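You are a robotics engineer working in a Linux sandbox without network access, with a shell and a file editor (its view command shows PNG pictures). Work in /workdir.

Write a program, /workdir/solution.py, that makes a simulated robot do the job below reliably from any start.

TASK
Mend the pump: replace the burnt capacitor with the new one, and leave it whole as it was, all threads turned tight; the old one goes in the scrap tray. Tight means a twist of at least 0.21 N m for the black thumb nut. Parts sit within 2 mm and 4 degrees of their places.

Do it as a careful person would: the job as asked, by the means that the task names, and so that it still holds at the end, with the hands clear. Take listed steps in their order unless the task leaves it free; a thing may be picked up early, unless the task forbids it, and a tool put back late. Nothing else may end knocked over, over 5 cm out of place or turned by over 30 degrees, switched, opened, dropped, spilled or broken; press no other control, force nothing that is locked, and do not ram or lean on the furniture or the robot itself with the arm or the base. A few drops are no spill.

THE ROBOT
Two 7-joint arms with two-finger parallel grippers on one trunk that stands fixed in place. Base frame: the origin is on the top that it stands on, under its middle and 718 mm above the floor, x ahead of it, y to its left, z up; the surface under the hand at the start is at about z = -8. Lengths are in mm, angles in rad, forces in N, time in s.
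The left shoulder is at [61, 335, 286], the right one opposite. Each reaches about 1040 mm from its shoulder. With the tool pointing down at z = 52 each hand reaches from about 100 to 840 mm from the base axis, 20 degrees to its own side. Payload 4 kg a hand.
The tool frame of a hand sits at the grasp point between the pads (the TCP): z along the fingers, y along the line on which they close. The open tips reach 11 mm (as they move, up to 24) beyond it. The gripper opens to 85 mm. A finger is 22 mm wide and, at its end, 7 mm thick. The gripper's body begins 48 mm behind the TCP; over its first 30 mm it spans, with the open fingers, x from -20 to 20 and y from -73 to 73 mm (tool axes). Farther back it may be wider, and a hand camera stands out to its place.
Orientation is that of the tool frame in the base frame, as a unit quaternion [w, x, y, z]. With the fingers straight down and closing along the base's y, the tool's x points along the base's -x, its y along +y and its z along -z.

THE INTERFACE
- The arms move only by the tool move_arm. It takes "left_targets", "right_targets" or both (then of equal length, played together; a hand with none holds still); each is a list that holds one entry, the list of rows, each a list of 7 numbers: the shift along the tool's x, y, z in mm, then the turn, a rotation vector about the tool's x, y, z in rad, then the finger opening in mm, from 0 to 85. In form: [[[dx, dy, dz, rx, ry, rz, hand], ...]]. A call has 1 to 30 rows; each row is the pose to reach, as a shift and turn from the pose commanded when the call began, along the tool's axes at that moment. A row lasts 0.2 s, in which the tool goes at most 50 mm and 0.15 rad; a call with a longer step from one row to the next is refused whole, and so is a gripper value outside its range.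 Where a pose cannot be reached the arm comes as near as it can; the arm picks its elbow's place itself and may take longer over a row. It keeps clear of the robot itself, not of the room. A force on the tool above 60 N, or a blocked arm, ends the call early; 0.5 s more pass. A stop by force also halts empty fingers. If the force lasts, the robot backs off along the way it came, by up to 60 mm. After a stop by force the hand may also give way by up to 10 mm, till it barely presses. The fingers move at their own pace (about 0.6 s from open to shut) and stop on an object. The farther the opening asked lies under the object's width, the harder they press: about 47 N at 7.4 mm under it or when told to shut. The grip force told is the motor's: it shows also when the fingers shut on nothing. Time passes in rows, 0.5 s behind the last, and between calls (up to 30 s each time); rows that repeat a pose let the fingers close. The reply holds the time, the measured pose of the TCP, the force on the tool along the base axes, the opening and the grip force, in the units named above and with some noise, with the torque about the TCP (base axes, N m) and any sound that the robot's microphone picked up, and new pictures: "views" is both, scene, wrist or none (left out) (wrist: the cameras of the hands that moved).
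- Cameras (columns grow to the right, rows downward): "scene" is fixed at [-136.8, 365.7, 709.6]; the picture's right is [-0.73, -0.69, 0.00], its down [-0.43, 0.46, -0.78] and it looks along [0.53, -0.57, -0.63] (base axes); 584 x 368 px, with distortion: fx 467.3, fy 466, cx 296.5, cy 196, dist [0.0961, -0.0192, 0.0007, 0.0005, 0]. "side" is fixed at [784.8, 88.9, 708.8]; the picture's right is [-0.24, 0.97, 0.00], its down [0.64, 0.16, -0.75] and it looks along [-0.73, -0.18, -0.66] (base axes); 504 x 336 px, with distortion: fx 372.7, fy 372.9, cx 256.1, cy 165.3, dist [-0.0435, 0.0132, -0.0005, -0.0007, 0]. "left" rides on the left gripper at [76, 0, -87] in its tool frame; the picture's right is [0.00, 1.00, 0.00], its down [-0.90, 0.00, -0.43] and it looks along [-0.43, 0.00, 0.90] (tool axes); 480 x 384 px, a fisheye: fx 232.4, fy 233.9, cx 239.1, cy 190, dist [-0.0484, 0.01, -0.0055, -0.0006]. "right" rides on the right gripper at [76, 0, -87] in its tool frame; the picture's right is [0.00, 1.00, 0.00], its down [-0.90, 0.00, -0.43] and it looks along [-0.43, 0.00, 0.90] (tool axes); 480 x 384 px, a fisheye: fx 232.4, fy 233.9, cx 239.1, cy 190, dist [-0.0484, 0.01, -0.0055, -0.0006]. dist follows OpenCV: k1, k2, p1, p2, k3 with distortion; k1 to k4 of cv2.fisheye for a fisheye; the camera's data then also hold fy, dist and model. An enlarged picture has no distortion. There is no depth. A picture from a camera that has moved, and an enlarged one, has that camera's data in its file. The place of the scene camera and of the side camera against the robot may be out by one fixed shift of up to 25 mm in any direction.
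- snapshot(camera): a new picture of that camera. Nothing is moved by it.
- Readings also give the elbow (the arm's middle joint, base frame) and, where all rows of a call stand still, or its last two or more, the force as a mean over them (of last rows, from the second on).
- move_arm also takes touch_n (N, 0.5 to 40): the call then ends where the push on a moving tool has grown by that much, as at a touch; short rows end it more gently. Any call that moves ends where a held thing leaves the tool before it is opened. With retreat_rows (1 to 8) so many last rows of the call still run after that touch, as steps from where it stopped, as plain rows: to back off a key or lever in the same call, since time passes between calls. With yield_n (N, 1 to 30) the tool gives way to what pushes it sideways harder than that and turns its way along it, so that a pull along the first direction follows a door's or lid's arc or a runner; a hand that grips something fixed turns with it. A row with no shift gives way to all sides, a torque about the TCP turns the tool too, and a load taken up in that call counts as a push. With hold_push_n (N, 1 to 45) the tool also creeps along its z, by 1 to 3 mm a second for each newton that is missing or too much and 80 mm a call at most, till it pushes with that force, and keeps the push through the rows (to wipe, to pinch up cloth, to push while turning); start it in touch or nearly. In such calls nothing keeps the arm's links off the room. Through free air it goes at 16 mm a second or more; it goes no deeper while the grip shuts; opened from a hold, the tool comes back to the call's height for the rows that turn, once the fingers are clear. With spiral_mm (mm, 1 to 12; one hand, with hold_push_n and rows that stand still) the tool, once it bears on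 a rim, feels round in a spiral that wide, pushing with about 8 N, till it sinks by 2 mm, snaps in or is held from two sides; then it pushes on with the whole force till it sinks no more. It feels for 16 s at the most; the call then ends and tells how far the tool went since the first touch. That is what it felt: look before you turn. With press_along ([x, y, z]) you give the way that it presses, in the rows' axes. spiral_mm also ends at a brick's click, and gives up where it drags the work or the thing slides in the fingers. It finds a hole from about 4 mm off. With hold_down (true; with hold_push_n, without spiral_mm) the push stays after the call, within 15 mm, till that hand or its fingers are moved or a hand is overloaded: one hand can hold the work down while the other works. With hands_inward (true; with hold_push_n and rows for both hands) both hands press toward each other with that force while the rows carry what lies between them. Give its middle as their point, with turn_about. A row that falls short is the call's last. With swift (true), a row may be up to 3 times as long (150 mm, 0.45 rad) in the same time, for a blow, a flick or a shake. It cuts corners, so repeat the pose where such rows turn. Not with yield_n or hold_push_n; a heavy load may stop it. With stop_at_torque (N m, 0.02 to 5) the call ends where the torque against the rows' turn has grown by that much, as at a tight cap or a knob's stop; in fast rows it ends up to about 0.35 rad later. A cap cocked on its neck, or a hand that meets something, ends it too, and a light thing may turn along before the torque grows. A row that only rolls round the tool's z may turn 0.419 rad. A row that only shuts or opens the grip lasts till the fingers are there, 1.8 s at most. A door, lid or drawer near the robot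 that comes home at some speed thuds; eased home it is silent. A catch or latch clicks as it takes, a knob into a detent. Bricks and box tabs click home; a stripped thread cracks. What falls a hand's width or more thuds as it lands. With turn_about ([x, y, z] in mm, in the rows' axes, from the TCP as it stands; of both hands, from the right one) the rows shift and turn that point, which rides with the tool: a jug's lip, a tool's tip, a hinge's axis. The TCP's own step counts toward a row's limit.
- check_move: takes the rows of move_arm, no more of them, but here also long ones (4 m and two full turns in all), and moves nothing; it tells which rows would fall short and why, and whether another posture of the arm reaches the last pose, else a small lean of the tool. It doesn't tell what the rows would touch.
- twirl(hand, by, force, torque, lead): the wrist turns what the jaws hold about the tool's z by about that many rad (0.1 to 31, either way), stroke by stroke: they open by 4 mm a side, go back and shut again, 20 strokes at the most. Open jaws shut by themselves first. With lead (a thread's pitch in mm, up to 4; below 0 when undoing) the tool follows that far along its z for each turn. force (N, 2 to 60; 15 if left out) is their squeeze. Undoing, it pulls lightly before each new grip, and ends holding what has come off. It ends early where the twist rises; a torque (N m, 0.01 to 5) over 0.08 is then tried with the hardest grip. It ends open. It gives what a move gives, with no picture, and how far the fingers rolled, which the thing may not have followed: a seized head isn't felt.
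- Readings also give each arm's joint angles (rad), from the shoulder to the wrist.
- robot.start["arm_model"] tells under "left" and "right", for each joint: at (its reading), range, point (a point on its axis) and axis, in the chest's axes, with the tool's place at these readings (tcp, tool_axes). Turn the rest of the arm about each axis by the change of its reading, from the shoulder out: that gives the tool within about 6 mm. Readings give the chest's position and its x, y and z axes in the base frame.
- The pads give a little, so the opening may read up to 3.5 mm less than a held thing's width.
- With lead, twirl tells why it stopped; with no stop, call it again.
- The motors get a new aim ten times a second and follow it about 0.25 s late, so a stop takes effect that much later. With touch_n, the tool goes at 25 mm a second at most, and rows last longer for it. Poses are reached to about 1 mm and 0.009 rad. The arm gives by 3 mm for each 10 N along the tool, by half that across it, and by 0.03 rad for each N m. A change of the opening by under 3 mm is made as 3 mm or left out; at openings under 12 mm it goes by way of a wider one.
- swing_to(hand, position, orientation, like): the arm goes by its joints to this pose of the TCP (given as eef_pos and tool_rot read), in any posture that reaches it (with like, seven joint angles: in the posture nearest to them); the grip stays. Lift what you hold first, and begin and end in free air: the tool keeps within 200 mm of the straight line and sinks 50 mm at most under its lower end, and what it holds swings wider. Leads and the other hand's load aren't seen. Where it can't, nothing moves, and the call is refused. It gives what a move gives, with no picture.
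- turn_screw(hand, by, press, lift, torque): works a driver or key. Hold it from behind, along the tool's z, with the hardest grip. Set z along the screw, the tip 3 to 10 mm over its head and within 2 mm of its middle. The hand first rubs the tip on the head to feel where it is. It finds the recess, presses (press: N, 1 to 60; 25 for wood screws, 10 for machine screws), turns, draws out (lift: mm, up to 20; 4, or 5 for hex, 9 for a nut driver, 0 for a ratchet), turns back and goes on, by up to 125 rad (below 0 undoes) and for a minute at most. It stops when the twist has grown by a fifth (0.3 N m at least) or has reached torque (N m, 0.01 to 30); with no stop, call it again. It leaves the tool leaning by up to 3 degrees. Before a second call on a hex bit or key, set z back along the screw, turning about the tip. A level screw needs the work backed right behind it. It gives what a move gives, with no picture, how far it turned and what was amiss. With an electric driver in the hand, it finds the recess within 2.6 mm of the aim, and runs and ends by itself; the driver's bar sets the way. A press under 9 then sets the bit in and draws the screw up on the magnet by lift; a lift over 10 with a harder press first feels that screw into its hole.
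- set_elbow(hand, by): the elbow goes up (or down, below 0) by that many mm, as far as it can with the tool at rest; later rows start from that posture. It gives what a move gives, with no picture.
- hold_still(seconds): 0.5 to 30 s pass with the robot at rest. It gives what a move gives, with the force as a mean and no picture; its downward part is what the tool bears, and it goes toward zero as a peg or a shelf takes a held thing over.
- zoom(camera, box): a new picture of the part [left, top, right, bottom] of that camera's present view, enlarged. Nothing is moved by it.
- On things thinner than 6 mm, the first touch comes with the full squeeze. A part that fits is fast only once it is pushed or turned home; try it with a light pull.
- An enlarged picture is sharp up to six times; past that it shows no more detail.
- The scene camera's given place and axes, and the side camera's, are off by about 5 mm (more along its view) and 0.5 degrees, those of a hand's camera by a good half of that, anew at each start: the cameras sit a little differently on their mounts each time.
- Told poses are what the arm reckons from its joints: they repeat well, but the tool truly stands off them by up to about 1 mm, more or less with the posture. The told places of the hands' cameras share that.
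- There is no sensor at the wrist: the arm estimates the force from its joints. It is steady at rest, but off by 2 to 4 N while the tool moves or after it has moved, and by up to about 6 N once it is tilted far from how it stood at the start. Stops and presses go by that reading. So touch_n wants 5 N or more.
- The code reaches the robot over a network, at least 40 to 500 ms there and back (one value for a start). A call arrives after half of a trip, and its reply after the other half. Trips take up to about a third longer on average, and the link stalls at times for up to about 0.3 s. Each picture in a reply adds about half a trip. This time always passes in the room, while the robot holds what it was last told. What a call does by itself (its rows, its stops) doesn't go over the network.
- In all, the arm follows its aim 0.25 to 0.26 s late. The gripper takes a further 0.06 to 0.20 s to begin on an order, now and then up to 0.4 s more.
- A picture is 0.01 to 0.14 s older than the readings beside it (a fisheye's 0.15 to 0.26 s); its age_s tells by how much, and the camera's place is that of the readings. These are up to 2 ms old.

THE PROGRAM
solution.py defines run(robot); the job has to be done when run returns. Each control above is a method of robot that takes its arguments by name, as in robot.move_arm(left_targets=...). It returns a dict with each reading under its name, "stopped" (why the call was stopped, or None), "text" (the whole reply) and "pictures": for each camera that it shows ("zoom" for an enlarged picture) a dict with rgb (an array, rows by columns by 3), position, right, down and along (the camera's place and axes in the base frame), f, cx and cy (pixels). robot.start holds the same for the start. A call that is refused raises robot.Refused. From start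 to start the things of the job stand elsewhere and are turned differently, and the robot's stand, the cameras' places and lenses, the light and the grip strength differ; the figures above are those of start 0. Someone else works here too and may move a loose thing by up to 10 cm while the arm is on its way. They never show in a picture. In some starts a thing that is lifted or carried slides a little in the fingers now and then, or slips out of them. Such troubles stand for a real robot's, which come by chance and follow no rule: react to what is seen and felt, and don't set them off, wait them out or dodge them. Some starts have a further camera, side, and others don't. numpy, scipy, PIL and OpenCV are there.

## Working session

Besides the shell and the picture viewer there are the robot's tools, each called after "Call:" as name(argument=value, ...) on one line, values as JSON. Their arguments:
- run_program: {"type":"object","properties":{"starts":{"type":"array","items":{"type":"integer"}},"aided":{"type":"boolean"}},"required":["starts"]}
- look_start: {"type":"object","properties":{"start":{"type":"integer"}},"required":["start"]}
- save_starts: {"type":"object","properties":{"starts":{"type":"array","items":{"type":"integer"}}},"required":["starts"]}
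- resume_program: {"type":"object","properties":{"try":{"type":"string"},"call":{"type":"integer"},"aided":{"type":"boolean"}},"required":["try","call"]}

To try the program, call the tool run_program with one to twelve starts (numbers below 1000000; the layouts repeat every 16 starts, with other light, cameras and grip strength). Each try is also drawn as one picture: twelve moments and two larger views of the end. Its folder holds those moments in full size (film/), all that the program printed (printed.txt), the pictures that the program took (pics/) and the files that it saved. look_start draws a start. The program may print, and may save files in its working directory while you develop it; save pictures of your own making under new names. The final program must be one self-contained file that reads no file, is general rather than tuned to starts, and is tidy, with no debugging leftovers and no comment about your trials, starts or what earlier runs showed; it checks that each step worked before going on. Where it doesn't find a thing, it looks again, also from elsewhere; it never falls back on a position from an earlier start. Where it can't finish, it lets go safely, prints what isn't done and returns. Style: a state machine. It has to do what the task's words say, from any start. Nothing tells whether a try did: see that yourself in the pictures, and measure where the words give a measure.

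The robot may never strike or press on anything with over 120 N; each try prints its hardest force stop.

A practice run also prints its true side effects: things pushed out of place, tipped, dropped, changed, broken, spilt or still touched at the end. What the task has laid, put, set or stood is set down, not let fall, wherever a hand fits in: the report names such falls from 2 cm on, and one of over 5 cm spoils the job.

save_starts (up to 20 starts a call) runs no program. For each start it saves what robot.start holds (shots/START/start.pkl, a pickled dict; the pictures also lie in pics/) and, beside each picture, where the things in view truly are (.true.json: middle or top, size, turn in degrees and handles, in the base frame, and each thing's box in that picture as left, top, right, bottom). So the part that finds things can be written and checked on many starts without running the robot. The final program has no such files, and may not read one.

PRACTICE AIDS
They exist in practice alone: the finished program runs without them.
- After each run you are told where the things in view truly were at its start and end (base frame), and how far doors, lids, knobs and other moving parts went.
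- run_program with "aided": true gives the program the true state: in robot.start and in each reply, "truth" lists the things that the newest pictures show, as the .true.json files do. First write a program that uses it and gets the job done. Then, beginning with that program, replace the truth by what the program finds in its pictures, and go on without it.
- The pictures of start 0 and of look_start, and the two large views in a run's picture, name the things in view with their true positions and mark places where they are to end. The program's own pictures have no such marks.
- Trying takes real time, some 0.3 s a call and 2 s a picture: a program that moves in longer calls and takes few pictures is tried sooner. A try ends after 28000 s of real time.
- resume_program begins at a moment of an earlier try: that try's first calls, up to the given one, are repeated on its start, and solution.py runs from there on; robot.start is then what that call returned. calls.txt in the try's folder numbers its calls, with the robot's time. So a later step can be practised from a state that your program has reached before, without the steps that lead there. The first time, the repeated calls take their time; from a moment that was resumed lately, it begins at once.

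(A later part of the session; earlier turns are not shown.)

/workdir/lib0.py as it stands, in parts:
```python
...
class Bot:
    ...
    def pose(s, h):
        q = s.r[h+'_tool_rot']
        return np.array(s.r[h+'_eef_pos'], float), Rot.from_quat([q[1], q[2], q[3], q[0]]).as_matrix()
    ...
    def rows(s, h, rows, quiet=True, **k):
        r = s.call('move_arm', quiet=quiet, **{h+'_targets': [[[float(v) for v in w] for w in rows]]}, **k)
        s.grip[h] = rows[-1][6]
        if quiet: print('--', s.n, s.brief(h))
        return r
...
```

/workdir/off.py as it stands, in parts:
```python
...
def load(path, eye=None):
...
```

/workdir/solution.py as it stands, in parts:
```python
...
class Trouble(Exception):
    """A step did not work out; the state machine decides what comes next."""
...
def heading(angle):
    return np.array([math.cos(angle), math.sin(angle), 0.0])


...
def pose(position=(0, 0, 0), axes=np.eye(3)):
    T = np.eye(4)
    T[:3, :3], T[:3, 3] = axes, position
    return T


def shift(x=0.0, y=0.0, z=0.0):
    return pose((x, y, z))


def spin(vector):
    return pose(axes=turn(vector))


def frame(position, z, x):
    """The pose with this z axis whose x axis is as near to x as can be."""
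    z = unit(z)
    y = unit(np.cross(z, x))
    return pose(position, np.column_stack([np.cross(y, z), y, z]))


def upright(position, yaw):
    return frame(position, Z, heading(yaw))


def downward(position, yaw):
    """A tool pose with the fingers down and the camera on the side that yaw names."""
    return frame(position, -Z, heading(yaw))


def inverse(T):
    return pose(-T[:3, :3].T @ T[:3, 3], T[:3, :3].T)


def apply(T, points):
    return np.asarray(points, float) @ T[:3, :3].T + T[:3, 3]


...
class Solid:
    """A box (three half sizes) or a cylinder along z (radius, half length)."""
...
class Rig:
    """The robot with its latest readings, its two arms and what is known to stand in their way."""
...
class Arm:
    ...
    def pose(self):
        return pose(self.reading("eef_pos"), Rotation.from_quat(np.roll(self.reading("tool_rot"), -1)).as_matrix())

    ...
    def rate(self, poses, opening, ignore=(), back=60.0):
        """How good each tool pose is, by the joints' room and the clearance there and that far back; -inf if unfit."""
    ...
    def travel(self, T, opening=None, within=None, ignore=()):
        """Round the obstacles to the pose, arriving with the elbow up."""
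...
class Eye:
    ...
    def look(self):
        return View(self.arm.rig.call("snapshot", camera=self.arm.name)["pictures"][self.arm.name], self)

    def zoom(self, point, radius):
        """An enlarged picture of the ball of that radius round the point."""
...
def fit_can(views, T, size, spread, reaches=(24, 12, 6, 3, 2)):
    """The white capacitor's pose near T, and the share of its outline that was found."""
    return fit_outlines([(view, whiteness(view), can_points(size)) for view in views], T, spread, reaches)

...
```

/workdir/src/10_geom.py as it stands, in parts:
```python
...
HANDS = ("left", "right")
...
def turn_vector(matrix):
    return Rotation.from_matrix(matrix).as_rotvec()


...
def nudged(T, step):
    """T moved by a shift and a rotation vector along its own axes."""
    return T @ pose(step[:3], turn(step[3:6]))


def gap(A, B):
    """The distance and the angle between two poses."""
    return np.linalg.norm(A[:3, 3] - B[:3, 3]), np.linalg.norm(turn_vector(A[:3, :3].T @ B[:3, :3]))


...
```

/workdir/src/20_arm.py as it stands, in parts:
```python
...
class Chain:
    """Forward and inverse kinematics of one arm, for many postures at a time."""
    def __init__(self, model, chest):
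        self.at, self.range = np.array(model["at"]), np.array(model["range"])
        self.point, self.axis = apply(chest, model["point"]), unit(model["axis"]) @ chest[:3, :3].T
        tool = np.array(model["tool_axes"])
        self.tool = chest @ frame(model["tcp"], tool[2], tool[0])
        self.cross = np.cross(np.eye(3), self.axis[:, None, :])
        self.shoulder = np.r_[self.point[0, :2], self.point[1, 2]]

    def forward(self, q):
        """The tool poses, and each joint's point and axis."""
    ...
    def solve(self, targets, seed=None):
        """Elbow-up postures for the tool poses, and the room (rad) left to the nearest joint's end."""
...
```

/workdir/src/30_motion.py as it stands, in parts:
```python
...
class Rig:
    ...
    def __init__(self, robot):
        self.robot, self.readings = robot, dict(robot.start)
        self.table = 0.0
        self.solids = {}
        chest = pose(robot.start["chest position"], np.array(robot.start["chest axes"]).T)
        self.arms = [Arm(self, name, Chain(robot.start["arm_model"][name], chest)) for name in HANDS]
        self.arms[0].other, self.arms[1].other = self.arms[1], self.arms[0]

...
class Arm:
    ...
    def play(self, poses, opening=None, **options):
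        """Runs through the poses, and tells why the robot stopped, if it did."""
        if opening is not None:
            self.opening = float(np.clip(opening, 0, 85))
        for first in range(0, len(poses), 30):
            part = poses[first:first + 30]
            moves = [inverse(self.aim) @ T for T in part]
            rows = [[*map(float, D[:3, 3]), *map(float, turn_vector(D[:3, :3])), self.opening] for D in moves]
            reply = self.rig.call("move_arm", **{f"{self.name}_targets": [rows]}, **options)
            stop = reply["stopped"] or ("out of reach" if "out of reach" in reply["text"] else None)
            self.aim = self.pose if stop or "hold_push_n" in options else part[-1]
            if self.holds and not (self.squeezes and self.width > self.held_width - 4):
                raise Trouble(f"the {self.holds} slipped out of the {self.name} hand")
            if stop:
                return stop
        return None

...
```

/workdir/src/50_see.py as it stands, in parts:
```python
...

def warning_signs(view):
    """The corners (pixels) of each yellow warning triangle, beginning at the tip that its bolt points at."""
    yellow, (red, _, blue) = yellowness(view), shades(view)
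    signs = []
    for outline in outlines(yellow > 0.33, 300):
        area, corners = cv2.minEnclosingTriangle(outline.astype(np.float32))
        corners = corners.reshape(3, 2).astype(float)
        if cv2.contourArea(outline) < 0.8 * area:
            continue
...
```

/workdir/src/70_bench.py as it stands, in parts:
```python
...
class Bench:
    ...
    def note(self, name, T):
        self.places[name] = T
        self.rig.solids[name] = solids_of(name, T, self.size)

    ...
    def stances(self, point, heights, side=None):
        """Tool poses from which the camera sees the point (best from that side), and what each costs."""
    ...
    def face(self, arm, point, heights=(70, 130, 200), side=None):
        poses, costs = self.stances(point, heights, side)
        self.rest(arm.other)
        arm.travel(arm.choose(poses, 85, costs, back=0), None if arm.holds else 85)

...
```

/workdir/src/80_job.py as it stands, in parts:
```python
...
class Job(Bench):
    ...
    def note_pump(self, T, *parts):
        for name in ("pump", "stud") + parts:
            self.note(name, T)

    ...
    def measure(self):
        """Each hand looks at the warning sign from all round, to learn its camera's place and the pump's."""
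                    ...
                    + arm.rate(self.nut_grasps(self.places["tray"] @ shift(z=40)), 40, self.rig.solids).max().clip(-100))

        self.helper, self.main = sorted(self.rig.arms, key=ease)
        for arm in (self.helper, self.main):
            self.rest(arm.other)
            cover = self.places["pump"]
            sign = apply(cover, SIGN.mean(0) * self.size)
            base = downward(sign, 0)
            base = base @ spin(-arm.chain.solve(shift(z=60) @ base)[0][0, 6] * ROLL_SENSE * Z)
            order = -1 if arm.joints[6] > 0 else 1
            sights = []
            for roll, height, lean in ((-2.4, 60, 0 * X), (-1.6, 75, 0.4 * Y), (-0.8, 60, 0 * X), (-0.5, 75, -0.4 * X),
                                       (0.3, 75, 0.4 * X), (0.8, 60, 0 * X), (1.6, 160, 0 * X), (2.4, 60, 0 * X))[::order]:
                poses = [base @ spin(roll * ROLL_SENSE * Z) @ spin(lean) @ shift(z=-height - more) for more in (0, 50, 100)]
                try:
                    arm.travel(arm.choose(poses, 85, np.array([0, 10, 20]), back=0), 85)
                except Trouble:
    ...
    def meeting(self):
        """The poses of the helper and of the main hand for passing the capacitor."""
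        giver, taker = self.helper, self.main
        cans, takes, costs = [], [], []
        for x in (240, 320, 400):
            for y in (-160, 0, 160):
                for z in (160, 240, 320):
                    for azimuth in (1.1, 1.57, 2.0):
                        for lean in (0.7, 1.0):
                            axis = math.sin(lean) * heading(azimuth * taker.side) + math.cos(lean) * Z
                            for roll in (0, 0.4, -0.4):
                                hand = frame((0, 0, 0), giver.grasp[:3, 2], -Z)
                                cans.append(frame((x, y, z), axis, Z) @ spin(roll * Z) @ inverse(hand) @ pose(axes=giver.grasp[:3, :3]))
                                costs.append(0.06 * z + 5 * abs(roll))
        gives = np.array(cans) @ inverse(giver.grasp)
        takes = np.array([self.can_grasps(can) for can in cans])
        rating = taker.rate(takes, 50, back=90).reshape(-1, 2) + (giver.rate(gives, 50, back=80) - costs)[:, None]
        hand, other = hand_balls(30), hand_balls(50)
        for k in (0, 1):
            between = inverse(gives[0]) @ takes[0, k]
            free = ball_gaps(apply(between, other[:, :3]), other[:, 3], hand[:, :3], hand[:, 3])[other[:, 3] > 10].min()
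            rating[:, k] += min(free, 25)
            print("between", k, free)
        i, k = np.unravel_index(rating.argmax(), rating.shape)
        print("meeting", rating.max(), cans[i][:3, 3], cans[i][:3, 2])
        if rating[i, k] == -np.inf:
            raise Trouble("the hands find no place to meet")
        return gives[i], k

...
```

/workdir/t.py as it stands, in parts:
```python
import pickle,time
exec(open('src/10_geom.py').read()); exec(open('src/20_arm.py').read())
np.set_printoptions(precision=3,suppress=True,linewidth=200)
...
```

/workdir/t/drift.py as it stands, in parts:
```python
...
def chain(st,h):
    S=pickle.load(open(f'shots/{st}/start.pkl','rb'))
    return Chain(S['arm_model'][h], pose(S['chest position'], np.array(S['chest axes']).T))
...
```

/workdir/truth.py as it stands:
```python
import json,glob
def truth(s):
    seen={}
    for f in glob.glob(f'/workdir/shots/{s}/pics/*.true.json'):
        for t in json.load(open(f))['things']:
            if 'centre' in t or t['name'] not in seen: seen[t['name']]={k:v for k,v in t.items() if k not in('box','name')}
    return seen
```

```bash
cd /workdir && python - <<'E'
p='src/80_job.py'; s=open(p).read()
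s=s.replace("ROLL_SENSE","arm.chain.sense")
s=s.replace("""                                hand = frame((0, 0, 0), giver.grasp[:3, 2], -Z)
                                cans.append(frame((x, y, z), axis, Z) @ spin(roll * Z) @ inverse(hand) @ pose(axes=giver.grasp[:3, :3]))
""","""                                cans.append(frame((x, y, z), axis, -Z) @ spin(roll * Z) @ inverse(frame((0, 0, 0), Z, giver.grasp[2, :3])))
""")
open(p,'w').write(s)
p='src/20_arm.py'; s=open(p).read()
s=s.replace("        self.cross = np","        self.sense = np.sign(self.axis[6] @ self.tool[:3, 2])\n        self.cross = np")
open(p,'w').write(s)
E
cat > dev.py <<'E'


# ---- development only
import pickle, time, os, builtins as _b
np.set_printoptions(precision=2, suppress=True, linewidth=220)
_log = open('log.txt', 'w')
def print(*a, **k):
    _b.print(*a, file=_log, **k); _log.flush()
TRUTH = {}; DEV = {'job': None, 'state': '', 'n': 0, 'pic': 0}
def _note(r):
    t = r.get('truth')
    if t:
        for a in (t['things'] if isinstance(t, dict) else t):
            if 'centre' in a: TRUTH[a['name']] = a
_call = Rig.call
def _logged(self, control, **k):
    try:
        r = _call(self, control, **k)
    except Exception as e:
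        print('  REFUSED', control, e); raise
    _note(r); DEV['n'] += 1
    h = k.get('hand') or ('left' if 'left_targets' in k else 'right' if 'right_targets' in k else None)
    R = self.readings
    opts = {a: round(b, 2) if isinstance(b, float) else b for a, b in k.items() if 'targets' not in a and a not in ('hand', 'position', 'orientation', 'like')}
    if h and control != 'check_move':
        n = len(k.get(h + '_targets', [[]])[0])
        extra = [l for l in r['text'].split('\n') if not (l.strip().startswith(('left_', 'right_', 'chest', 'clock')) or 'joints allow' in l)]
        print(f"  #{DEV['n']} {control} {h} n={n} {opts or ''} t={R['clock']} p={R[h+'_eef_pos']} q={np.round(R[h+'_joint angles'],2).tolist()} F={R[h+'_wrist_force']} M={R[h+'_moment']} w={R[h+'_grip_width']}/{R[h+'_finger_force']} {' | '.join(extra)}")
    elif control == 'check_move':
        print(f"  #{DEV['n']} check_move {h}", r['text'].replace('\n', ' | '))
    return r
Rig.call = _logged
def keep(name, v, **more):
    cv2.imwrite(name + '.png', v.rgb[:, :, ::-1])
    d = {k: x for k, x in v.__dict__.items() if k in ('tool', 'told', 'focal', 'centre', 'bend')}
    a = v.eye.arm; j = DEV['job']
    d.update(hand=a.name, correction=v.eye.correction.copy(), mount=v.eye.mount, width=a.width, joints=a.joints, holds=a.holds, grasp=a.grasp,
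             other_tool=a.other.pose, other_joints=a.other.joints, other_width=a.other.width, other_holds=a.other.holds, other_grasp=a.other.grasp,
             table=a.rig.table, truth=dict(TRUTH), **more)
    if j: d.update(size=j.size, places=dict(j.places))
    pickle.dump(d, open(name + '.pkl', 'wb'))
    return v
def _kept(f, kind):
    def g(self, *a, **k):
        v = f(self, *a, **k); name = f"v{DEV['n']:03d}_{DEV['state']}_{kind}{self.arm.name[0]}"
        print('  picture', name)
        return keep(name, v)
    return g
Eye.zoom = _kept(Eye.zoom, 'z'); Eye.look = _kept(Eye.look, 'f')
def save_job(job, state):
    d = dict(size=job.size, places=job.places, footprints=job.footprints, table=job.rig.table, solids={k: [(s.to_own, s.half) for s in v] for k, v in job.rig.solids.items()},
             main=job.main.name, state=state, arms=[(a.opening, a.holds, a.grasp, a.held_width, a.load, a.aim, a.eye.correction) for a in job.rig.arms])
    pickle.dump(d, open(f"job{DEV['n']:03d}_{state}.pk", 'wb'))
E
cat > e7.py <<'E'
def truth_survey(job):
    rig = job.rig
    for k, (x, y, yaw) in enumerate([(300, 200, math.pi), (300, 200, 0), (300, 520, None)]):
        for a in sorted(rig.arms, key=lambda a: -a.side * a.pose[1, 3] * (1 if k else -1)):
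            try:
                a.travel(downward([x, y * a.side, 420], -a.side * 1.2 if yaw is None else yaw)); a.eye.look()
            except Trouble as e: print('TROUBLE', e)
    t = TRUTH['blue water pump']; job.size = s = t['size'][0] / 223; rig.table = z = t['foot_top_z'][0]
    job.note_pump(upright([*TRUTH['black thumb nut']['centre'][:2], z + 183 * s], math.radians(t['yaw'])), 'cover', 'nut')
    job.footprints += [apply(job.places['pump'], [u, v, 0])[:2] for u in (-75, 75) for v in (-54, 54)]
    for n, m in (('tray', 'scrap tray'), ('block', 'spares block')):
        if m in TRUTH: job.note(n, upright([*TRUTH[m]['centre'][:2], z], math.radians(TRUTH[m]['yaw']))); job.footprints.append(TRUTH[m]['centre'][:2])
    t = TRUTH['water pump leaflet']; L = upright(t['centre'], math.radians(t['yaw']))
    rig.solids['leaflet'] = [Solid(L @ spin([math.atan2(t['size'][2], t['size'][1]), 0, 0]), t['size'][0] / 2, math.hypot(*t['size'][1:]) / 2, 5), Solid(L @ shift(0, 45, -60), 197, 45, 60)]
    job.footprints += [apply(L, [u, -90, 0])[:2] for u in (-195, 195)]
    t = TRUTH['new capacitor']; job.footprints.append(t['centre'][:2])
    job.note('new', frame(t['centre'], heading(math.radians(t['yaw'] + 90)), Z) @ shift(z=-22))
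def truth_new(job):
    t = TRUTH['new capacitor']
    poses, costs = job.stances(np.array(t['centre']), (110, 200))
    arm = max(job.rig.arms, key=lambda arm: (arm.rate(poses, 85) - costs).max() + 10 * (arm is job.helper))
    job.face(arm, np.array(t['centre']), (110, 200)); arm.eye.look(); t = TRUTH['new capacitor']; v = arm.eye.zoom(np.array(t['centre']), 60)
    fits = [fit_can(v, frame(t['centre'], heading(y), Z) @ shift(z=-24), job.size, [2, 8, 8, 0.3, 0.15, 1e-4], 9) for y in np.arange(12) * math.pi / 12]
    job.note('new', max(fits, key=lambda f: f[1])[0])
def run(robot):
    _note(robot.start); job = DEV['job'] = Job(robot)
    for a in job.rig.arms: keep('v000_start_f' + a.name[0], a.eye.first)
    DEV['state'] = 'survey'; truth_survey(job)
    for state in 'measure unscrew park_nut lift_cover park_cover pull_old scrap_old pick_new hand_over plug_in fit_cover screw_on'.split():
        DEV['state'] = state; print('STATE', state, time.ctime()); save_job(job, state)
        try:
            if state == 'pick_new': truth_new(job)
            if getattr(job, state)(): raise Trouble('relay wanted')
        except Trouble as e:
            print('TROUBLE', e); _b.print(state, e)
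            for a in job.rig.arms: a.eye.look()
            return
E
cat src/*.py dev.py e7.py > solution.py; python -m pyflakes solution.py 2>/dev/null | head; python -c "import ast;ast.parse(open('solution.py').read())"
```

```text
(no output)
```

```bash
cd /workdir && cat > fake.py <<'E'
# kinematic stand-in for the robot, for dry runs of the planning
import sys; sys.path.insert(0,'/workdir')
from off import *
import truth as _t, time
G = Job.measure.__globals__
def layout(st):
    t = {}
    for s in (st + 48, st + 32, st + 16, st):
        t.update({k: v for k, v in _t.truth(s).items() if 'centre' in v})
    for f in glob.glob(f'runs/*_start{st}/*.pkl'):
        if 's2' in f or 's3' in f or 'survey' in f:
            for k, v in pickle.load(open(f, 'rb')).get('truth', {}).items(): t.setdefault(k, v)
    return t
class Fake:
    class Refused(Exception): pass
    def __init__(s, st):
        s.start = pickle.load(open(f'shots/{st}/start.pkl', 'rb')); S = s.start
        chest = pose(S['chest position'], np.array(S['chest axes']).T)
        s.c = {h: Chain(S['arm_model'][h], chest) for h in HANDS}
        s.q = {h: np.array(S[h + '_joint angles']) for h in HANDS}; s.w = {h: 85.0 for h in HANDS}; s.f = {h: 0 for h in HANDS}
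        s.aim = {h: s.c[h].forward(s.q[h])[0][0] for h in HANDS}; s.thing = {h: 0 for h in HANDS}; s.t = 0; s.job = None; s.worst = (1e9,); s.state = ''
    def reply(s, stop=None, text=''):
        r = dict(stopped=stop, text=text, clock=s.t)
        for h in HANDS:
            T = s.c[h].forward(s.q[h])[0][0]
            r.update({h + '_eef_pos': T[:3, 3], h + '_tool_rot': np.roll(Rotation.from_matrix(T[:3, :3]).as_quat(), 1), h + '_joint angles': s.q[h].copy(), h + '_grip_width': s.w[h], h + '_finger_force': s.f[h],
                      h + '_wrist_force': np.zeros(3), h + '_moment': np.zeros(3)})
        return r
    def step(s, h, T1):
        c = s.c[h]; q = s.q[h]
        for _ in range(4):
            T, p, ax = c.forward(q); T = T[0]
            miss = np.r_[(T1[:3, 3] - T[:3, 3]) / 1000, turn_vector(T1[:3, :3] @ T[:3, :3].T)]
            if np.abs(miss).max() < 2e-5: break
            J = np.c_[np.cross(ax[0], T[:3, 3] - p[0]) / 1000, ax[0]].T; W = np.ones(7)
            for _ in range(2):
                dq = W * (J.T @ np.linalg.solve((J * W) @ J.T + 1e-6 * np.eye(6), miss))
                over = (q + dq > c.range[:, 1]) | (q + dq < c.range[:, 0])
                if not over.any(): break
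                W[over] = 1e-6
            q = np.clip(q + dq, *c.range.T)
        s.q[h] = q
        return gap(c.forward(q)[0][0], T1)
    def move_arm(s, left_targets=None, right_targets=None, **o):
        h = 'left' if left_targets else 'right'; rows = np.array((left_targets or right_targets)[0]); A = s.aim[h]
        assert len(rows) <= 30
        Ts = [A] + [nudged(A, r) for r in rows]
        for a, b in zip(Ts, Ts[1:]):
            d, an = gap(a, b)
            if d > 50 or an > 0.15: raise s.Refused(f'step {d} {an}')
        stop = None
        if 'touch_n' in o and gap(Ts[0], Ts[1])[0] < 1.3 and len(Ts) > 6: Ts = Ts[:-4]; stop = 'touch'
        for T in Ts[1:]:
            d, an = s.step(h, T); s.t += 0.2
            if d > 3 or an > 0.03: s.aim[h] = s.c[h].forward(s.q[h])[0][0]; return s.reply(None, 'out of reach')
        s.aim[h] = Ts[-1]; s.t += 0.6
        s.w[h] = max(rows[-1, 6], s.thing[h]); s.f[h] = 40 if rows[-1, 6] < s.thing[h] else 0
        if not s.f[h]: s.thing[h] = 0
        return s.reply(stop)
    def set_elbow(s, hand, by):
        arm = [a for a in s.job.rig.arms if a.name == hand][0]; s.q[hand] = np.clip(arm.posture, *s.c[hand].range.T); s.t += 2; s.elbows = getattr(s, 'elbows', 0) + 1
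        return s.reply()
    def twirl(s, hand, by, **o):
        if by < 0: s.thing[hand] = s.w[hand] = 28.5 * s.job.size; s.f[hand] = 40
        else: s.thing[hand] = 0; s.w[hand] = 36; s.f[hand] = 0
        return s.reply('the twist rose')
    def check_move(s, **o): return s.reply()
def make(st, end=1):
    r = Fake(st); job = r.job = Job(r); t = layout(st); rig = job.rig
    p = t['blue water pump']; job.size = s = p['size'][0] / 223; rig.table = z = p['foot_top_z'][0]
    job.note_pump(upright([*t['black thumb nut']['centre'][:2], z + 183 * s], math.radians(p['yaw'])), 'cover', 'nut')
    job.footprints += [apply(job.places['pump'], [u, v, 0])[:2] for u in (-75, 75) for v in (-54, 54)]
    for n, m in (('tray', 'scrap tray'), ('block', 'spares block')):
        if m in t: job.note(n, upright([*t[m]['centre'][:2], z], math.radians(t[m]['yaw']))); job.footprints.append(t[m]['centre'][:2])
    k = t.get('water pump leaflet')
    if k:
        L = upright(k['centre'], math.radians(k['yaw']))
        rig.solids['leaflet'] = [Solid(L @ spin([math.atan2(k['size'][2], k['size'][1]), 0, 0]), k['size'][0] / 2, math.hypot(*k['size'][1:]) / 2, 5), Solid(L @ shift(0, 45, -60), 197, 45, 60)]
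        job.footprints += [apply(L, [u, -90, 0])[:2] for u in (-195, 195)]
    k = t['new capacitor']; job.footprints.append(k['centre'][:2])
    yaw = AXIS.get(st % 16, k['yaw'] + 90)
    job.note('new', frame([*k['centre'][:2], z + 14.8 * s], end * heading(math.radians(yaw)), Z) @ shift(z=-20 * s))
    take = job.take
    def take2(arm, name, width, *a): r.thing[arm.name] = width; take(arm, name, width, *a)
    job.take = take2
    return r, job
AXIS = {1: -159, 7: -90}
Eye.zoom = Eye.look = lambda *a, **k: None
G['warning_signs'] = lambda v: []
G['print'] = lambda *a, **k: None
E
cat > t/dry.py <<'E'
import sys; sys.path.insert(0,'/workdir')
from fake import *
import traceback
def dry(st):
    r,job=make(st)
    job.see_cover=lambda arm: job.places['cover']
    job.see_can=lambda arm,can,*a: (can,1,can,1)
    Eye.zoom=lambda s,*a: s.first
    G['warning_signs']=lambda v:[np.zeros((3,2))]
    G['calibrate']=lambda eye,sights,cover,size:(out.append(f'{eye.arm.name[0]}{len(sights)}'),(cover,size,0))[1]
    G['fit_sign']=lambda v,c,T,*a:(T,0)
    out=[]; t0=time.time()
    for state in 'measure unscrew park_nut lift_cover park_cover pull_old scrap_old pick_new hand_over plug_in fit_cover screw_on'.split():
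        try:
            if getattr(job,state)(): out.append('RELAY'); break
        except Trouble as e:
            out.append(f'TROUBLE {state}: {e} @{[f.name for f in traceback.extract_tb(e.__traceback__)][1:]}'); break
        if state=='park_cover': out.append(f"nut {job.places['nut'][:2,3].round()} cover {job.places['cover'][:2,3].round()}")
    print(st,job.main.name,round(r.t),getattr(r,'elbows',0),f'{time.time()-t0:.0f}s',*out,flush=True)
for st in map(int,sys.argv[1:]): dry(st)
E
export OMP_NUM_THREADS=1 OPENBLAS_NUM_THREADS=1; (python t/dry.py 0 1 2 3 4 5 6 7 > /tmp/a.txt 2>&1 &  python t/dry.py 8 9 10 11 12 13 14 15 > /tmp/b.txt 2>&1; wait); cat /tmp/a.txt /tmp/b.txt
```

```text
0 left 134 1 3s r8 l8 nut [ 168. -171.] cover [138. -81.] TROUBLE pick_new: the left hand finds no room there @['pick_new', 'choose']
1 left 125 1 3s r8 l8 nut [  74. -149.] cover [134. -89.] TROUBLE pick_new: the left hand finds no room there @['pick_new', 'choose']
2 left 210 5 3s r8 l8 nut [ 142. -114.] cover [142.  36.]
3 left 215 1 4s r8 l8 nut [ 273. -103.] cover [303.  17.]
Traceback (most recent call last):
  File "/workdir/t/dry.py", line 20, in <module>
    for st in map(int,sys.argv[1:]): dry(st)
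                                     ~~~^^^^
  File "/workdir/t/dry.py", line 15, in dry
    if getattr(job,state)(): out.append('RELAY'); break
       ~~~~~~~~~~~~~~~~~~^^
  File "/workdir/src/80_job.py", line 46, in measure
    self.helper, self.main = sorted(self.rig.arms, key=ease)
                             ~~~~~~^^^^^^^^^^^^^^^^^^^^^^^^^
  File "/workdir/src/80_job.py", line 44, in ease
    + arm.rate(self.nut_grasps(self.places["tray"] @ shift(z=40)), 40, self.rig.solids).max().clip(-100))
                               ~~~~~~~~~~~^^^^^^^^
KeyError: 'tray'
Traceback (most recent call last):
  File "/workdir/t/dry.py", line 20, in <module>
    for st in map(int,sys.argv[1:]): dry(st)
                                     ~~~^^^^
  File "/workdir/t/dry.py", line 15, in dry
    if getattr(job,state)(): out.append('RELAY'); break
       ~~~~~~~~~~~~~~~~~~^^
  File "/workdir/src/80_job.py", line 46, in measure
    self.helper, self.main = sorted(self.rig.arms, key=ease)
                             ~~~~~~^^^^^^^^^^^^^^^^^^^^^^^^^
  File "/workdir/src/80_job.py", line 44, in ease
    + arm.rate(self.nut_grasps(self.places["tray"] @ shift(z=40)), 40, self.rig.solids).max().clip(-100))
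                               ~~~~~~~~~~~^^^^^^^^
KeyError: 'tray'
```

```bash
cd /workdir && python - <<'E'
import sys; sys.path.insert(0,'/workdir')
from fake import *
for st in range(16): print(st,[n for n in ('scrap tray','spares block','water pump leaflet') if n not in layout(st)], end='; ')
import json
for f in glob.glob('shots/4/pics/*.true.json'):
    for t in json.load(open(f))['things']:
        if 'tray' in t['name']: print(t)
E
grep -h "true\|tray" runs/008_start4/printed.txt | head -3; ls runs/008_start4/pics | head -5
```

```text
0 []; 1 []; 2 []; 3 []; 4 ['scrap tray', 'spares block', 'water pump leaflet']; 5 []; 6 []; 7 []; 8 ['scrap tray', 'spares block', 'water pump leaflet']; 9 []; 10 []; 11 []; 12 []; 13 ['spares block']; 14 []; 15 []; {'name': 'scrap tray', 'top': [118.0, 634.0, -6.0], 'size': [99.0, 82.0], 'yaw': 63.0}
{'name': 'scrap tray', 'top': [118.0, 634.0, -6.0], 'size': [99.0, 82.0], 'yaw': 63.0}
{'name': 'scrap tray', 'top': [118.0, 634.0, -6.0], 'size': [99.0, 82.0], 'yaw': 63.0}
{'name': 'scrap tray', 'top': [118.0, 634.0, -6.0], 'size': [99.0, 82.0], 'yaw': 63.0}
000_left.json
000_left.png
000_right.json
000_right.png
000_scene.json
```

```bash
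cd /workdir && export OMP_NUM_THREADS=1 OPENBLAS_NUM_THREADS=1; (python t/dry.py 5 6 7 9 10 > /tmp/a.txt 2>&1 &  python t/dry.py 11 12 13 14 15 > /tmp/b.txt 2>&1; wait); cat /tmp/a.txt /tmp/b.txt; cat src/*.py dev.py e7.py > solution.py
```

```text
5 left 232 4 5s r8 l8 nut [277. -59.] cover [ 307. -149.]
6 left 137 4 3s r8 l8 nut [  86. -160.] cover [266. -70.] RELAY
7 left 203 0 4s r8 l8 nut [ 116. -132.] cover [ 146. -222.]
9 left 209 3 4s r8 l8 nut [ 311. -144.] cover [  71. -174.]
10 left 133 1 3s r8 l8 nut [ 106. -146.] cover [136.  94.] RELAY
11 right 219 2 4s l8 r8 nut [114. 144.] cover [174.  -6.]
12 left 53 1 1s r8 l8 TROUBLE park_nut: the left arm has no free way @['park_nut', 'park', 'lower', 'travel']
13 left 203 1 4s r8 l8 nut [ 111. -130.] cover [ 141. -220.]
14 right 99 3 2s l8 r8 nut [168. 146.] cover [ 78. 116.] TROUBLE scrap_old: the right hand finds no room there @['scrap_old', 'choose']
15 left 218 1 5s r8 l8 nut [ 116. -136.] cover [ 146. -226.]
```

Call:
run_program(starts=[2,5,13,15], aided=true)

```text
start 2: the program ran to its end; ended at 279 s after 65 calls; force stops 0; side effects: pump nut is still touched; picture: runs/010_start2/film.png
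truly, at the start (base frame, mm): blue water pump middle [292.0, -14.0, 90.0], turned -86.0 degrees; grey terminal cover middle [291.0, -2.0, 144.0], turned -86.0 degrees; new capacitor middle [265.0, 233.0, 11.0], turned 117.0 degrees; black thumb nut middle [292.0, -24.0, 183.0], turned 109.0 degrees; scrap tray top [191.0, -277.0, 1.0], turned -100.0 degrees; water pump leaflet middle [467.0, -90.0, 125.0], turned -103.0 degrees; spares block middle [317.0, 175.0, 7.0], turned -77.0 degrees; work cloth middle [665.0, 90.0, -2.0], its own corners [[477.0, 538.0, -1.0], [348.0, -267.0, -2.0], [828.0, -310.0, -2.0], [979.0, 411.0, -1.0]], 100% lying open; scrap tray middle [191.0, -277.0, 11.0], turned -100.0 degrees
truly, at the end (base frame, mm): blue water pump middle [292.0, -14.0, 90.0], turned -86.0 degrees; grey terminal cover middle [291.0, -2.0, 144.0], turned -86.0 degrees; new capacitor middle [265.0, 233.0, 11.0], turned 117.0 degrees; black thumb nut middle [143.0, -115.0, 5.0], turned -83.0 degrees; scrap tray top [191.0, -277.0, 1.0], turned -100.0 degrees; scrap tray middle [191.0, -277.0, 11.0], turned -100.0 degrees; water pump leaflet middle [467.0, -90.0, 125.0], turned -103.0 degrees; spares block middle [317.0, 175.0, 7.0], turned -77.0 degrees
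truly, parts that move: red side cutters handle turns from 0 (shut) to 38 (open) degrees: -0 at the start, -0 to -0 on the way, -0 at the end; orange side cutters handle turns from 0 (shut) to 38 (open) degrees: 0 at the start, 0 to 0 on the way, 0 at the end
park_nut the left arm stopped short: stopped in row 11 (left hand): the force on the tool changed by as much as was asked; the commanded pose now lies on the row's line, as far along as the tool got

start 5: the program ran to its end; ended at 256 s after 71 calls; force stops 0; side effects: pump nut is still touched; picture: runs/010_start5/film.png
truly, at the start (base frame, mm): blue water pump middle [153.0, -109.0, 86.0], turned -68.0 degrees; grey terminal cover middle [148.0, -98.0, 141.0], turned -68.0 degrees; new capacitor middle [307.0, 75.0, 6.0], turned -143.0 degrees; black thumb nut middle [157.0, -119.0, 183.0], turned -100.0 degrees; scrap tray top [303.0, -297.0, -5.0], turned -81.0 degrees; water pump leaflet middle [474.0, -90.0, 115.0], turned -85.0 degrees; red side cutters middle [678.0, -40.0, 0.0], turned 50.0 degrees; work cloth middle [609.0, 141.0, -8.0], its own corners [[295.0, 513.0, -7.0], [414.0, -294.0, -8.0], [885.0, -191.0, -9.0], [813.0, 542.0, -8.0]], 100% lying open; red side cutters handle middle [688.0, -64.0, 0.0], turned to -0.0 degrees (shut 0.0, open 38.0); spares block middle [275.0, 131.0, 1.0], turned -88.0 degrees
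truly, at the end (base frame, mm): blue water pump middle [153.0, -109.0, 86.0], turned -68.0 degrees; grey terminal cover middle [149.0, -98.0, 141.0], turned -68.0 degrees; new capacitor middle [307.0, 75.0, 6.0], turned -143.0 degrees; black thumb nut middle [157.0, -120.0, 218.0], turned 147.0 degrees; scrap tray top [303.0, -297.0, -5.0], turned -81.0 degrees; scrap tray middle [303.0, -297.0, 4.0], turned -81.0 degrees; water pump leaflet middle [474.0, -90.0, 115.0], turned -85.0 degrees; spares block middle [275.0, 131.0, 1.0], turned -88.0 degrees
truly, parts that move: red side cutters handle turns from 0 (shut) to 38 (open) degrees: -0 at the start, -0 to -0 on the way, -0 at the end
unscrew the nut slipped out of the left hand

start 13: the program ran to its end; ended at 381 s after 74 calls; force stops 0; side effects: pump nut is still touched; picture: runs/010_start13/film.png
truly, at the start (base frame, mm): blue water pump middle [234.0, 30.0, 95.0], turned -110.0 degrees; grey terminal cover middle [239.0, 42.0, 150.0], turned -110.0 degrees; new capacitor middle [207.0, 297.0, 13.0], turned 86.0 degrees; black thumb nut middle [231.0, 20.0, 190.0], turned -110.0 degrees; scrap tray top [288.0, -216.0, 3.0], turned -97.0 degrees; water pump leaflet middle [476.0, 34.0, 125.0], turned -84.0 degrees; scrap tray middle [288.0, -216.0, 12.0], turned -97.0 degrees
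truly, at the end (base frame, mm): blue water pump middle [234.0, 30.0, 95.0], turned -110.0 degrees; grey terminal cover middle [239.0, 42.0, 150.0], turned -110.0 degrees; new capacitor middle [207.0, 297.0, 13.0], turned 86.0 degrees; black thumb nut middle [112.0, -130.0, 7.0], turned 0.0 degrees; scrap tray top [288.0, -216.0, 3.0], turned -97.0 degrees; scrap tray middle [288.0, -216.0, 12.0], turned -97.0 degrees; spares block middle [202.0, 224.0, 9.0], turned -97.0 degrees; water pump leaflet middle [476.0, 34.0, 125.0], turned -84.0 degrees
park_nut the left arm stopped short: stopped in row 11 (left hand): the force on the tool changed by as much as was asked; the commanded pose now lies on the row's line, as far along as the tool got

start 15: the program ran to its end; ended at 80 s after 52 calls; force stops 0; side effects: none; picture: runs/010_start15/film.png
truly, at the start (base frame, mm): blue water pump middle [264.0, -66.0, 90.0], turned -79.0 degrees; grey terminal cover middle [261.0, -54.0, 143.0], turned -79.0 degrees; new capacitor middle [244.0, 141.0, 13.0], turned -99.0 degrees; black thumb nut middle [266.0, -76.0, 182.0], turned 168.0 degrees; scrap tray top [283.0, -257.0, 3.0], turned -73.0 degrees; water pump leaflet middle [462.0, -7.0, 123.0], turned -78.0 degrees; scrap tray middle [283.0, -257.0, 12.0], turned -73.0 degrees
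truly, at the end (base frame, mm): blue water pump middle [264.0, -66.0, 90.0], turned -79.0 degrees; grey terminal cover middle [261.0, -54.0, 143.0], turned -79.0 degrees; new capacitor middle [244.0, 141.0, 13.0], turned -99.0 degrees; black thumb nut middle [266.0, -76.0, 182.0], turned 168.0 degrees; scrap tray top [283.0, -257.0, 3.0], turned -73.0 degrees; water pump leaflet middle [462.0, -7.0, 123.0], turned -78.0 degrees; spares block middle [183.0, 185.0, 9.0], turned -47.0 degrees; scrap tray middle [283.0, -257.0, 12.0], turned -73.0 degrees
measure the warning sign was not seen well enough
```

```bash
cd /workdir; grep "calibration\|cover seen" runs/010_start*/log.txt; grep -A100 "STATE unscrew" runs/010_start13/log.txt | cut -c1-330; tail -n 9 runs/010_start5/log.txt | cut -c1-330; grep set_elbow runs/010_start*/log.txt | cut -c1-250 | head -3
```

```text
runs/010_start13/log.txt:calibration right 8 [-0.91 -0.56 -1.4   0.21 -0.19 -0.11] [230.93  20.74 181.73] 0.9897431759519347 0.23636170117694633
runs/010_start13/log.txt:calibration left 8 [-1.71 -4.03  3.66 -0.06 -0.    0.05] [231.21  19.68 181.82] 0.9929569222196216 0.586273866694853
runs/010_start13/log.txt:cover seen [-0.17 -0.24  0.13] 0.03924185889058698
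runs/010_start2/log.txt:calibration left 8 [-1.54 -2.18  2.33 -0.12  0.28  0.08] [293.11 -25.09 174.72] 0.9662055217065387 0.41654739086968107
runs/010_start2/log.txt:cover seen [-0.07 -0.37 -0.02] 0.08908417785831928
runs/010_start5/log.txt:calibration right 6 [-0.84  4.35 -3.97  0.41  0.27  0.22] [ 157.65 -120.11  173.26] 0.999533889698108 0.7598943282764594
runs/010_start5/log.txt:calibration left 8 [ 0.39 -2.16  6.93 -0.43 -0.6  -0.27] [ 156.53 -118.74  172.68] 0.967424843965656 0.6421809146490398
runs/010_start5/log.txt:cover seen [ 0.24 -0.61 -0.  ] 0.0753664850524225
STATE unscrew Mon Jan  4 04:21:43 2027
  #54 move_arm left n=2  t=102.4 p=[230.7, 20.2, 258.2] q=[1.43, 0.17, 0.43, 1.85, -0.08, 1.14, -2.2] F=[-0.5, -0.1, -0.4] M=[-0.05, -0.04, -0.17] w=45.2/0.0 
  picture v055_unscrew_zl
cover seen [-0.17 -0.24  0.13] 0.03924185889058698
  #56 move_arm left n=1  t=104.2 p=[230.9, 20.4, 258.2] q=[1.43, 0.17, 0.44, 1.85, -0.08, 1.14, -2.2] F=[-0.6, 0.3, -0.5] M=[-0.07, -0.04, -0.2] w=45.2/0.0 
  #57 move_arm left n=1  t=105.4 p=[230.9, 20.4, 258.2] q=[1.43, 0.17, 0.44, 1.85, -0.08, 1.14, -2.2] F=[-0.8, 0.3, -0.3] M=[-0.06, -0.07, -0.2] w=45.2/0.1 
  #58 move_arm left n=2  t=106.7 p=[230.9, 20.4, 258.2] q=[1.43, 0.17, 0.44, 1.85, -0.08, 1.14, -2.2] F=[-0.7, 0.4, -0.3] M=[-0.07, -0.07, -0.19] w=45.2/0.1 
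  #59 move_arm left n=2  t=108.0 p=[231.2, 19.4, 258.1] q=[1.43, 0.17, 0.44, 1.85, -0.08, 1.14, -2.2] F=[-0.6, 0.1, -0.6] M=[-0.05, 0.01, -0.17] w=45.2/0.0 
  #60 move_arm left n=2  t=109.4 p=[230.8, 20.4, 258.0] q=[1.43, 0.16, 0.43, 1.86, -0.08, 1.13, -2.19] F=[-0.7, 0.1, -0.1] M=[-0.09, 0.05, -0.09] w=45.2/0.0 
  #61 move_arm left n=10 {'touch_n': 10} t=112.3 p=[231.3, 20.2, 207.8] q=[1.4, 0.23, 0.42, 1.96, -0.12, 0.97, -2.16] F=[-0.4, 0.9, -1.0] M=[-0.07, 0.08, 0.13] w=45.2/0.1 
  #62 twirl left n=0 {'by': -25.0, 'force': 25.0, 'lead': -1.0, 'torque': 0.7} t=189.8 p=[231.3, 19.2, 210.7] q=[1.92, 0.35, 1.13, 1.97, -0.38, 1.04, -3.07] F=[0.1, 2.0, 0.4] M=[-0.35, 0.07, -0.18] w=42.0/0.0 fingers rolled: -13.788 | strokes: 5
  #63 twirl left n=0 {'by': -25.0, 'force': 25.0, 'lead': -1.0, 'torque': 0.7} t=266.5 p=[230.9, 19.2, 211.9] q=[1.99, 0.37, 1.21, 1.98, -0.4, 1.05, -3.06] F=[-1.0, 0.0, -1.2] M=[-0.02, -0.06, -0.09] w=42.0/0.1 fingers rolled: -12.566 | strokes: 5
  #64 twirl left n=0 {'by': -25.0, 'force': 25.0, 'lead': -1.0, 'torque': 0.7} t=342.4 p=[230.5, 19.6, 214.1] q=[1.97, 0.37, 1.19, 1.96, -0.38, 1.07, -3.07] F=[-1.0, 0.9, -3.2] M=[-0.06, -0.1, -0.12] w=42.0/0.0 fingers rolled: -12.566 | strokes: 5
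  #65 twirl left n=0 {'by': -25.0, 'force': 25.0, 'lead': -1.0, 'torque': 0.7} t=363.2 p=[231.5, 18.3, 220.9] q=[2.02, 0.41, 1.29, 1.94, -0.43, 1.12, -3.0] F=[-1.2, 2.0, -1.7] M=[-0.27, -0.23, -0.2] w=28.0/43.8 fingers rolled: -3.142 | strokes: 2 | stopped: it has come off its thread and is still held
  #66 move_arm left n=1  t=364.4 p=[232.2, 18.1, 246.3] q=[2.1, 0.44, 1.44, 1.89, -0.45, 1.23, -2.96] F=[-1.2, 0.4, -1.8] M=[-0.09, -0.01, -0.19] w=28.0/43.8 
  picture v067_unscrew_zl
STATE park_nut Mon Jan  4 04:26:26 2027
  #68 move_arm left n=11  t=368.6 p=[182.6, -68.9, 211.9] q=[1.93, 0.46, 0.95, 1.77, -0.42, 1.12, -2.0] F=[-1.6, 0.9, -0.7] M=[-0.05, -0.08, -0.04] w=28.0/43.7 
  #69 set_elbow left n=0 {'by': 25.69} t=371.1 p=[182.5, -68.8, 212.0] q=[1.46, 0.35, 0.26, 1.75, -0.1, 1.04, -2.32] F=[-0.9, 0.9, -1.1] M=[-0.09, 0.16, -0.03] w=28.0/43.8 
  #70 move_arm left n=11  t=374.2 p=[110.9, -130.1, 70.7] q=[1.44, 0.66, -0.04, 1.77, 0.05, 0.72, -1.5] F=[-1.7, 1.8, 0.5] M=[-0.28, -0.3, -0.12] w=28.0/44.1 
  #71 move_arm left n=8 {'touch_n': 9} t=376.8 p=[111.2, -129.8, 32.8] q=[1.43, 0.74, -0.04, 1.79, 0.04, 0.62, -1.5] F=[-0.7, 1.5, -0.3] M=[-0.27, 0.0, -0.16] w=28.0/44.1 
  #72 move_arm left n=13 {'touch_n': 7.0} t=379.8 p=[111.3, -130.3, 25.1] q=[1.43, 0.75, -0.04, 1.79, 0.04, 0.6, -1.49] F=[0.5, 2.6, -0.5] M=[-0.5, 0.25, -0.16] w=28.0/43.7 stopped in row 11 (left hand): the force on the tool changed by as much as was asked; the commanded pose now lies on the row's line, as far along as the tool
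TROUBLE the left arm stopped short: stopped in row 11 (left hand): the force on the tool changed by as much as was asked; the commanded pose now lies on the row's line, as far along as the tool got
  picture v073_park_nut_fl
  picture v074_park_nut_fr
  #64 move_arm left n=2  t=92.7 p=[156.4, -119.1, 249.2] q=[1.69, 0.42, 0.48, 1.55, -0.2, 1.22, -2.08] F=[-1.2, -0.8, -1.0] M=[0.0, -0.18, -0.02] w=45.2/0.0 
  #65 move_arm left n=11 {'touch_n': 10} t=95.4 p=[156.1, -119.1, 198.1] q=[1.66, 0.48, 0.46, 1.65, -0.23, 1.07, -2.04] F=[-2.3, 0.5, 0.0] M=[0.01, -0.35, 0.1] w=45.2/0.1 
  #66 twirl left n=0 {'by': -25.0, 'force': 25.0, 'lead': -1.0, 'torque': 0.7} t=166.3 p=[157.4, -119.7, 200.2] q=[1.71, 0.48, 0.53, 1.64, -0.27, 1.09, -3.06] F=[0.0, 0.1, -0.6] M=[0.04, -0.03, -0.13] w=42.6/0.1 fingers rolled: -13.614 | strokes: 5
  #67 twirl left n=0 {'by': -25.0, 'force': 25.0, 'lead': -1.0, 'torque': 0.7} t=235.6 p=[157.4, -120.0, 202.1] q=[1.72, 0.48, 0.53, 1.63, -0.25, 1.09, -3.07] F=[0.9, 0.3, 1.0] M=[-0.04, 0.04, -0.15] w=41.4/0.0 fingers rolled: -12.566 | strokes: 5
  #68 twirl left n=0 {'by': -25.0, 'force': 25.0, 'lead': -1.0, 'torque': 0.7} t=254.8 p=[156.4, -119.1, 207.7] q=[1.8, 0.5, 0.66, 1.63, -0.32, 1.13, -3.01] F=[-1.2, -0.6, -1.1] M=[0.28, -0.27, -0.16] w=27.7/47.8 fingers rolled: -3.142 | strokes: 2 | stopped: it has come off its thread and is still held
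  #69 move_arm left n=1  t=255.5 p=[156.4, -119.4, 233.5] q=[1.88, 0.49, 0.78, 1.58, -0.35, 1.21, -2.97] F=[-0.7, 0.2, -0.5] M=[-0.01, -0.04, -0.25] w=27.7/0.5 
TROUBLE the nut slipped out of the left hand
  picture v070_unscrew_fl
  picture v071_unscrew_fr
runs/010_start13/log.txt:  #12 set_elbow right n=0 {'by': 24.14} t=26.9 p=[299.7, -519.8, 420.5] q=[-0.13, -0.04, 0.52, 1.53, 0.02, 1.64, 1.85] F=[-0.4, 1.9, -0.2] M=[-0.21, -0.03, -0.06] w=85.2/0.0 
runs/010_start13/log.txt:  #15 set_elbow left n=0 {'by': 22.2} t=32.3 p=[300.3, 519.8, 420.3] q=[0.87, -0.23, 1.25, 1.54, 0.22, 1.67, 1.6] F=[0.0, 0.3, -0.2] M=[-0.04, 0.0, 0.02] w=85.2/0.1 
runs/010_start13/log.txt:  #48 set_elbow left n=0 {'by': 28.25} t=94.0 p=[242.3, 61.9, 241.4] q=[1.29, 0.11, 0.36, 1.97, -0.04, 1.06, -0.75] F=[-1.0, 0.4, -0.4] M=[-0.19, -0.06, -0.1] w=85.2/0.0 
```

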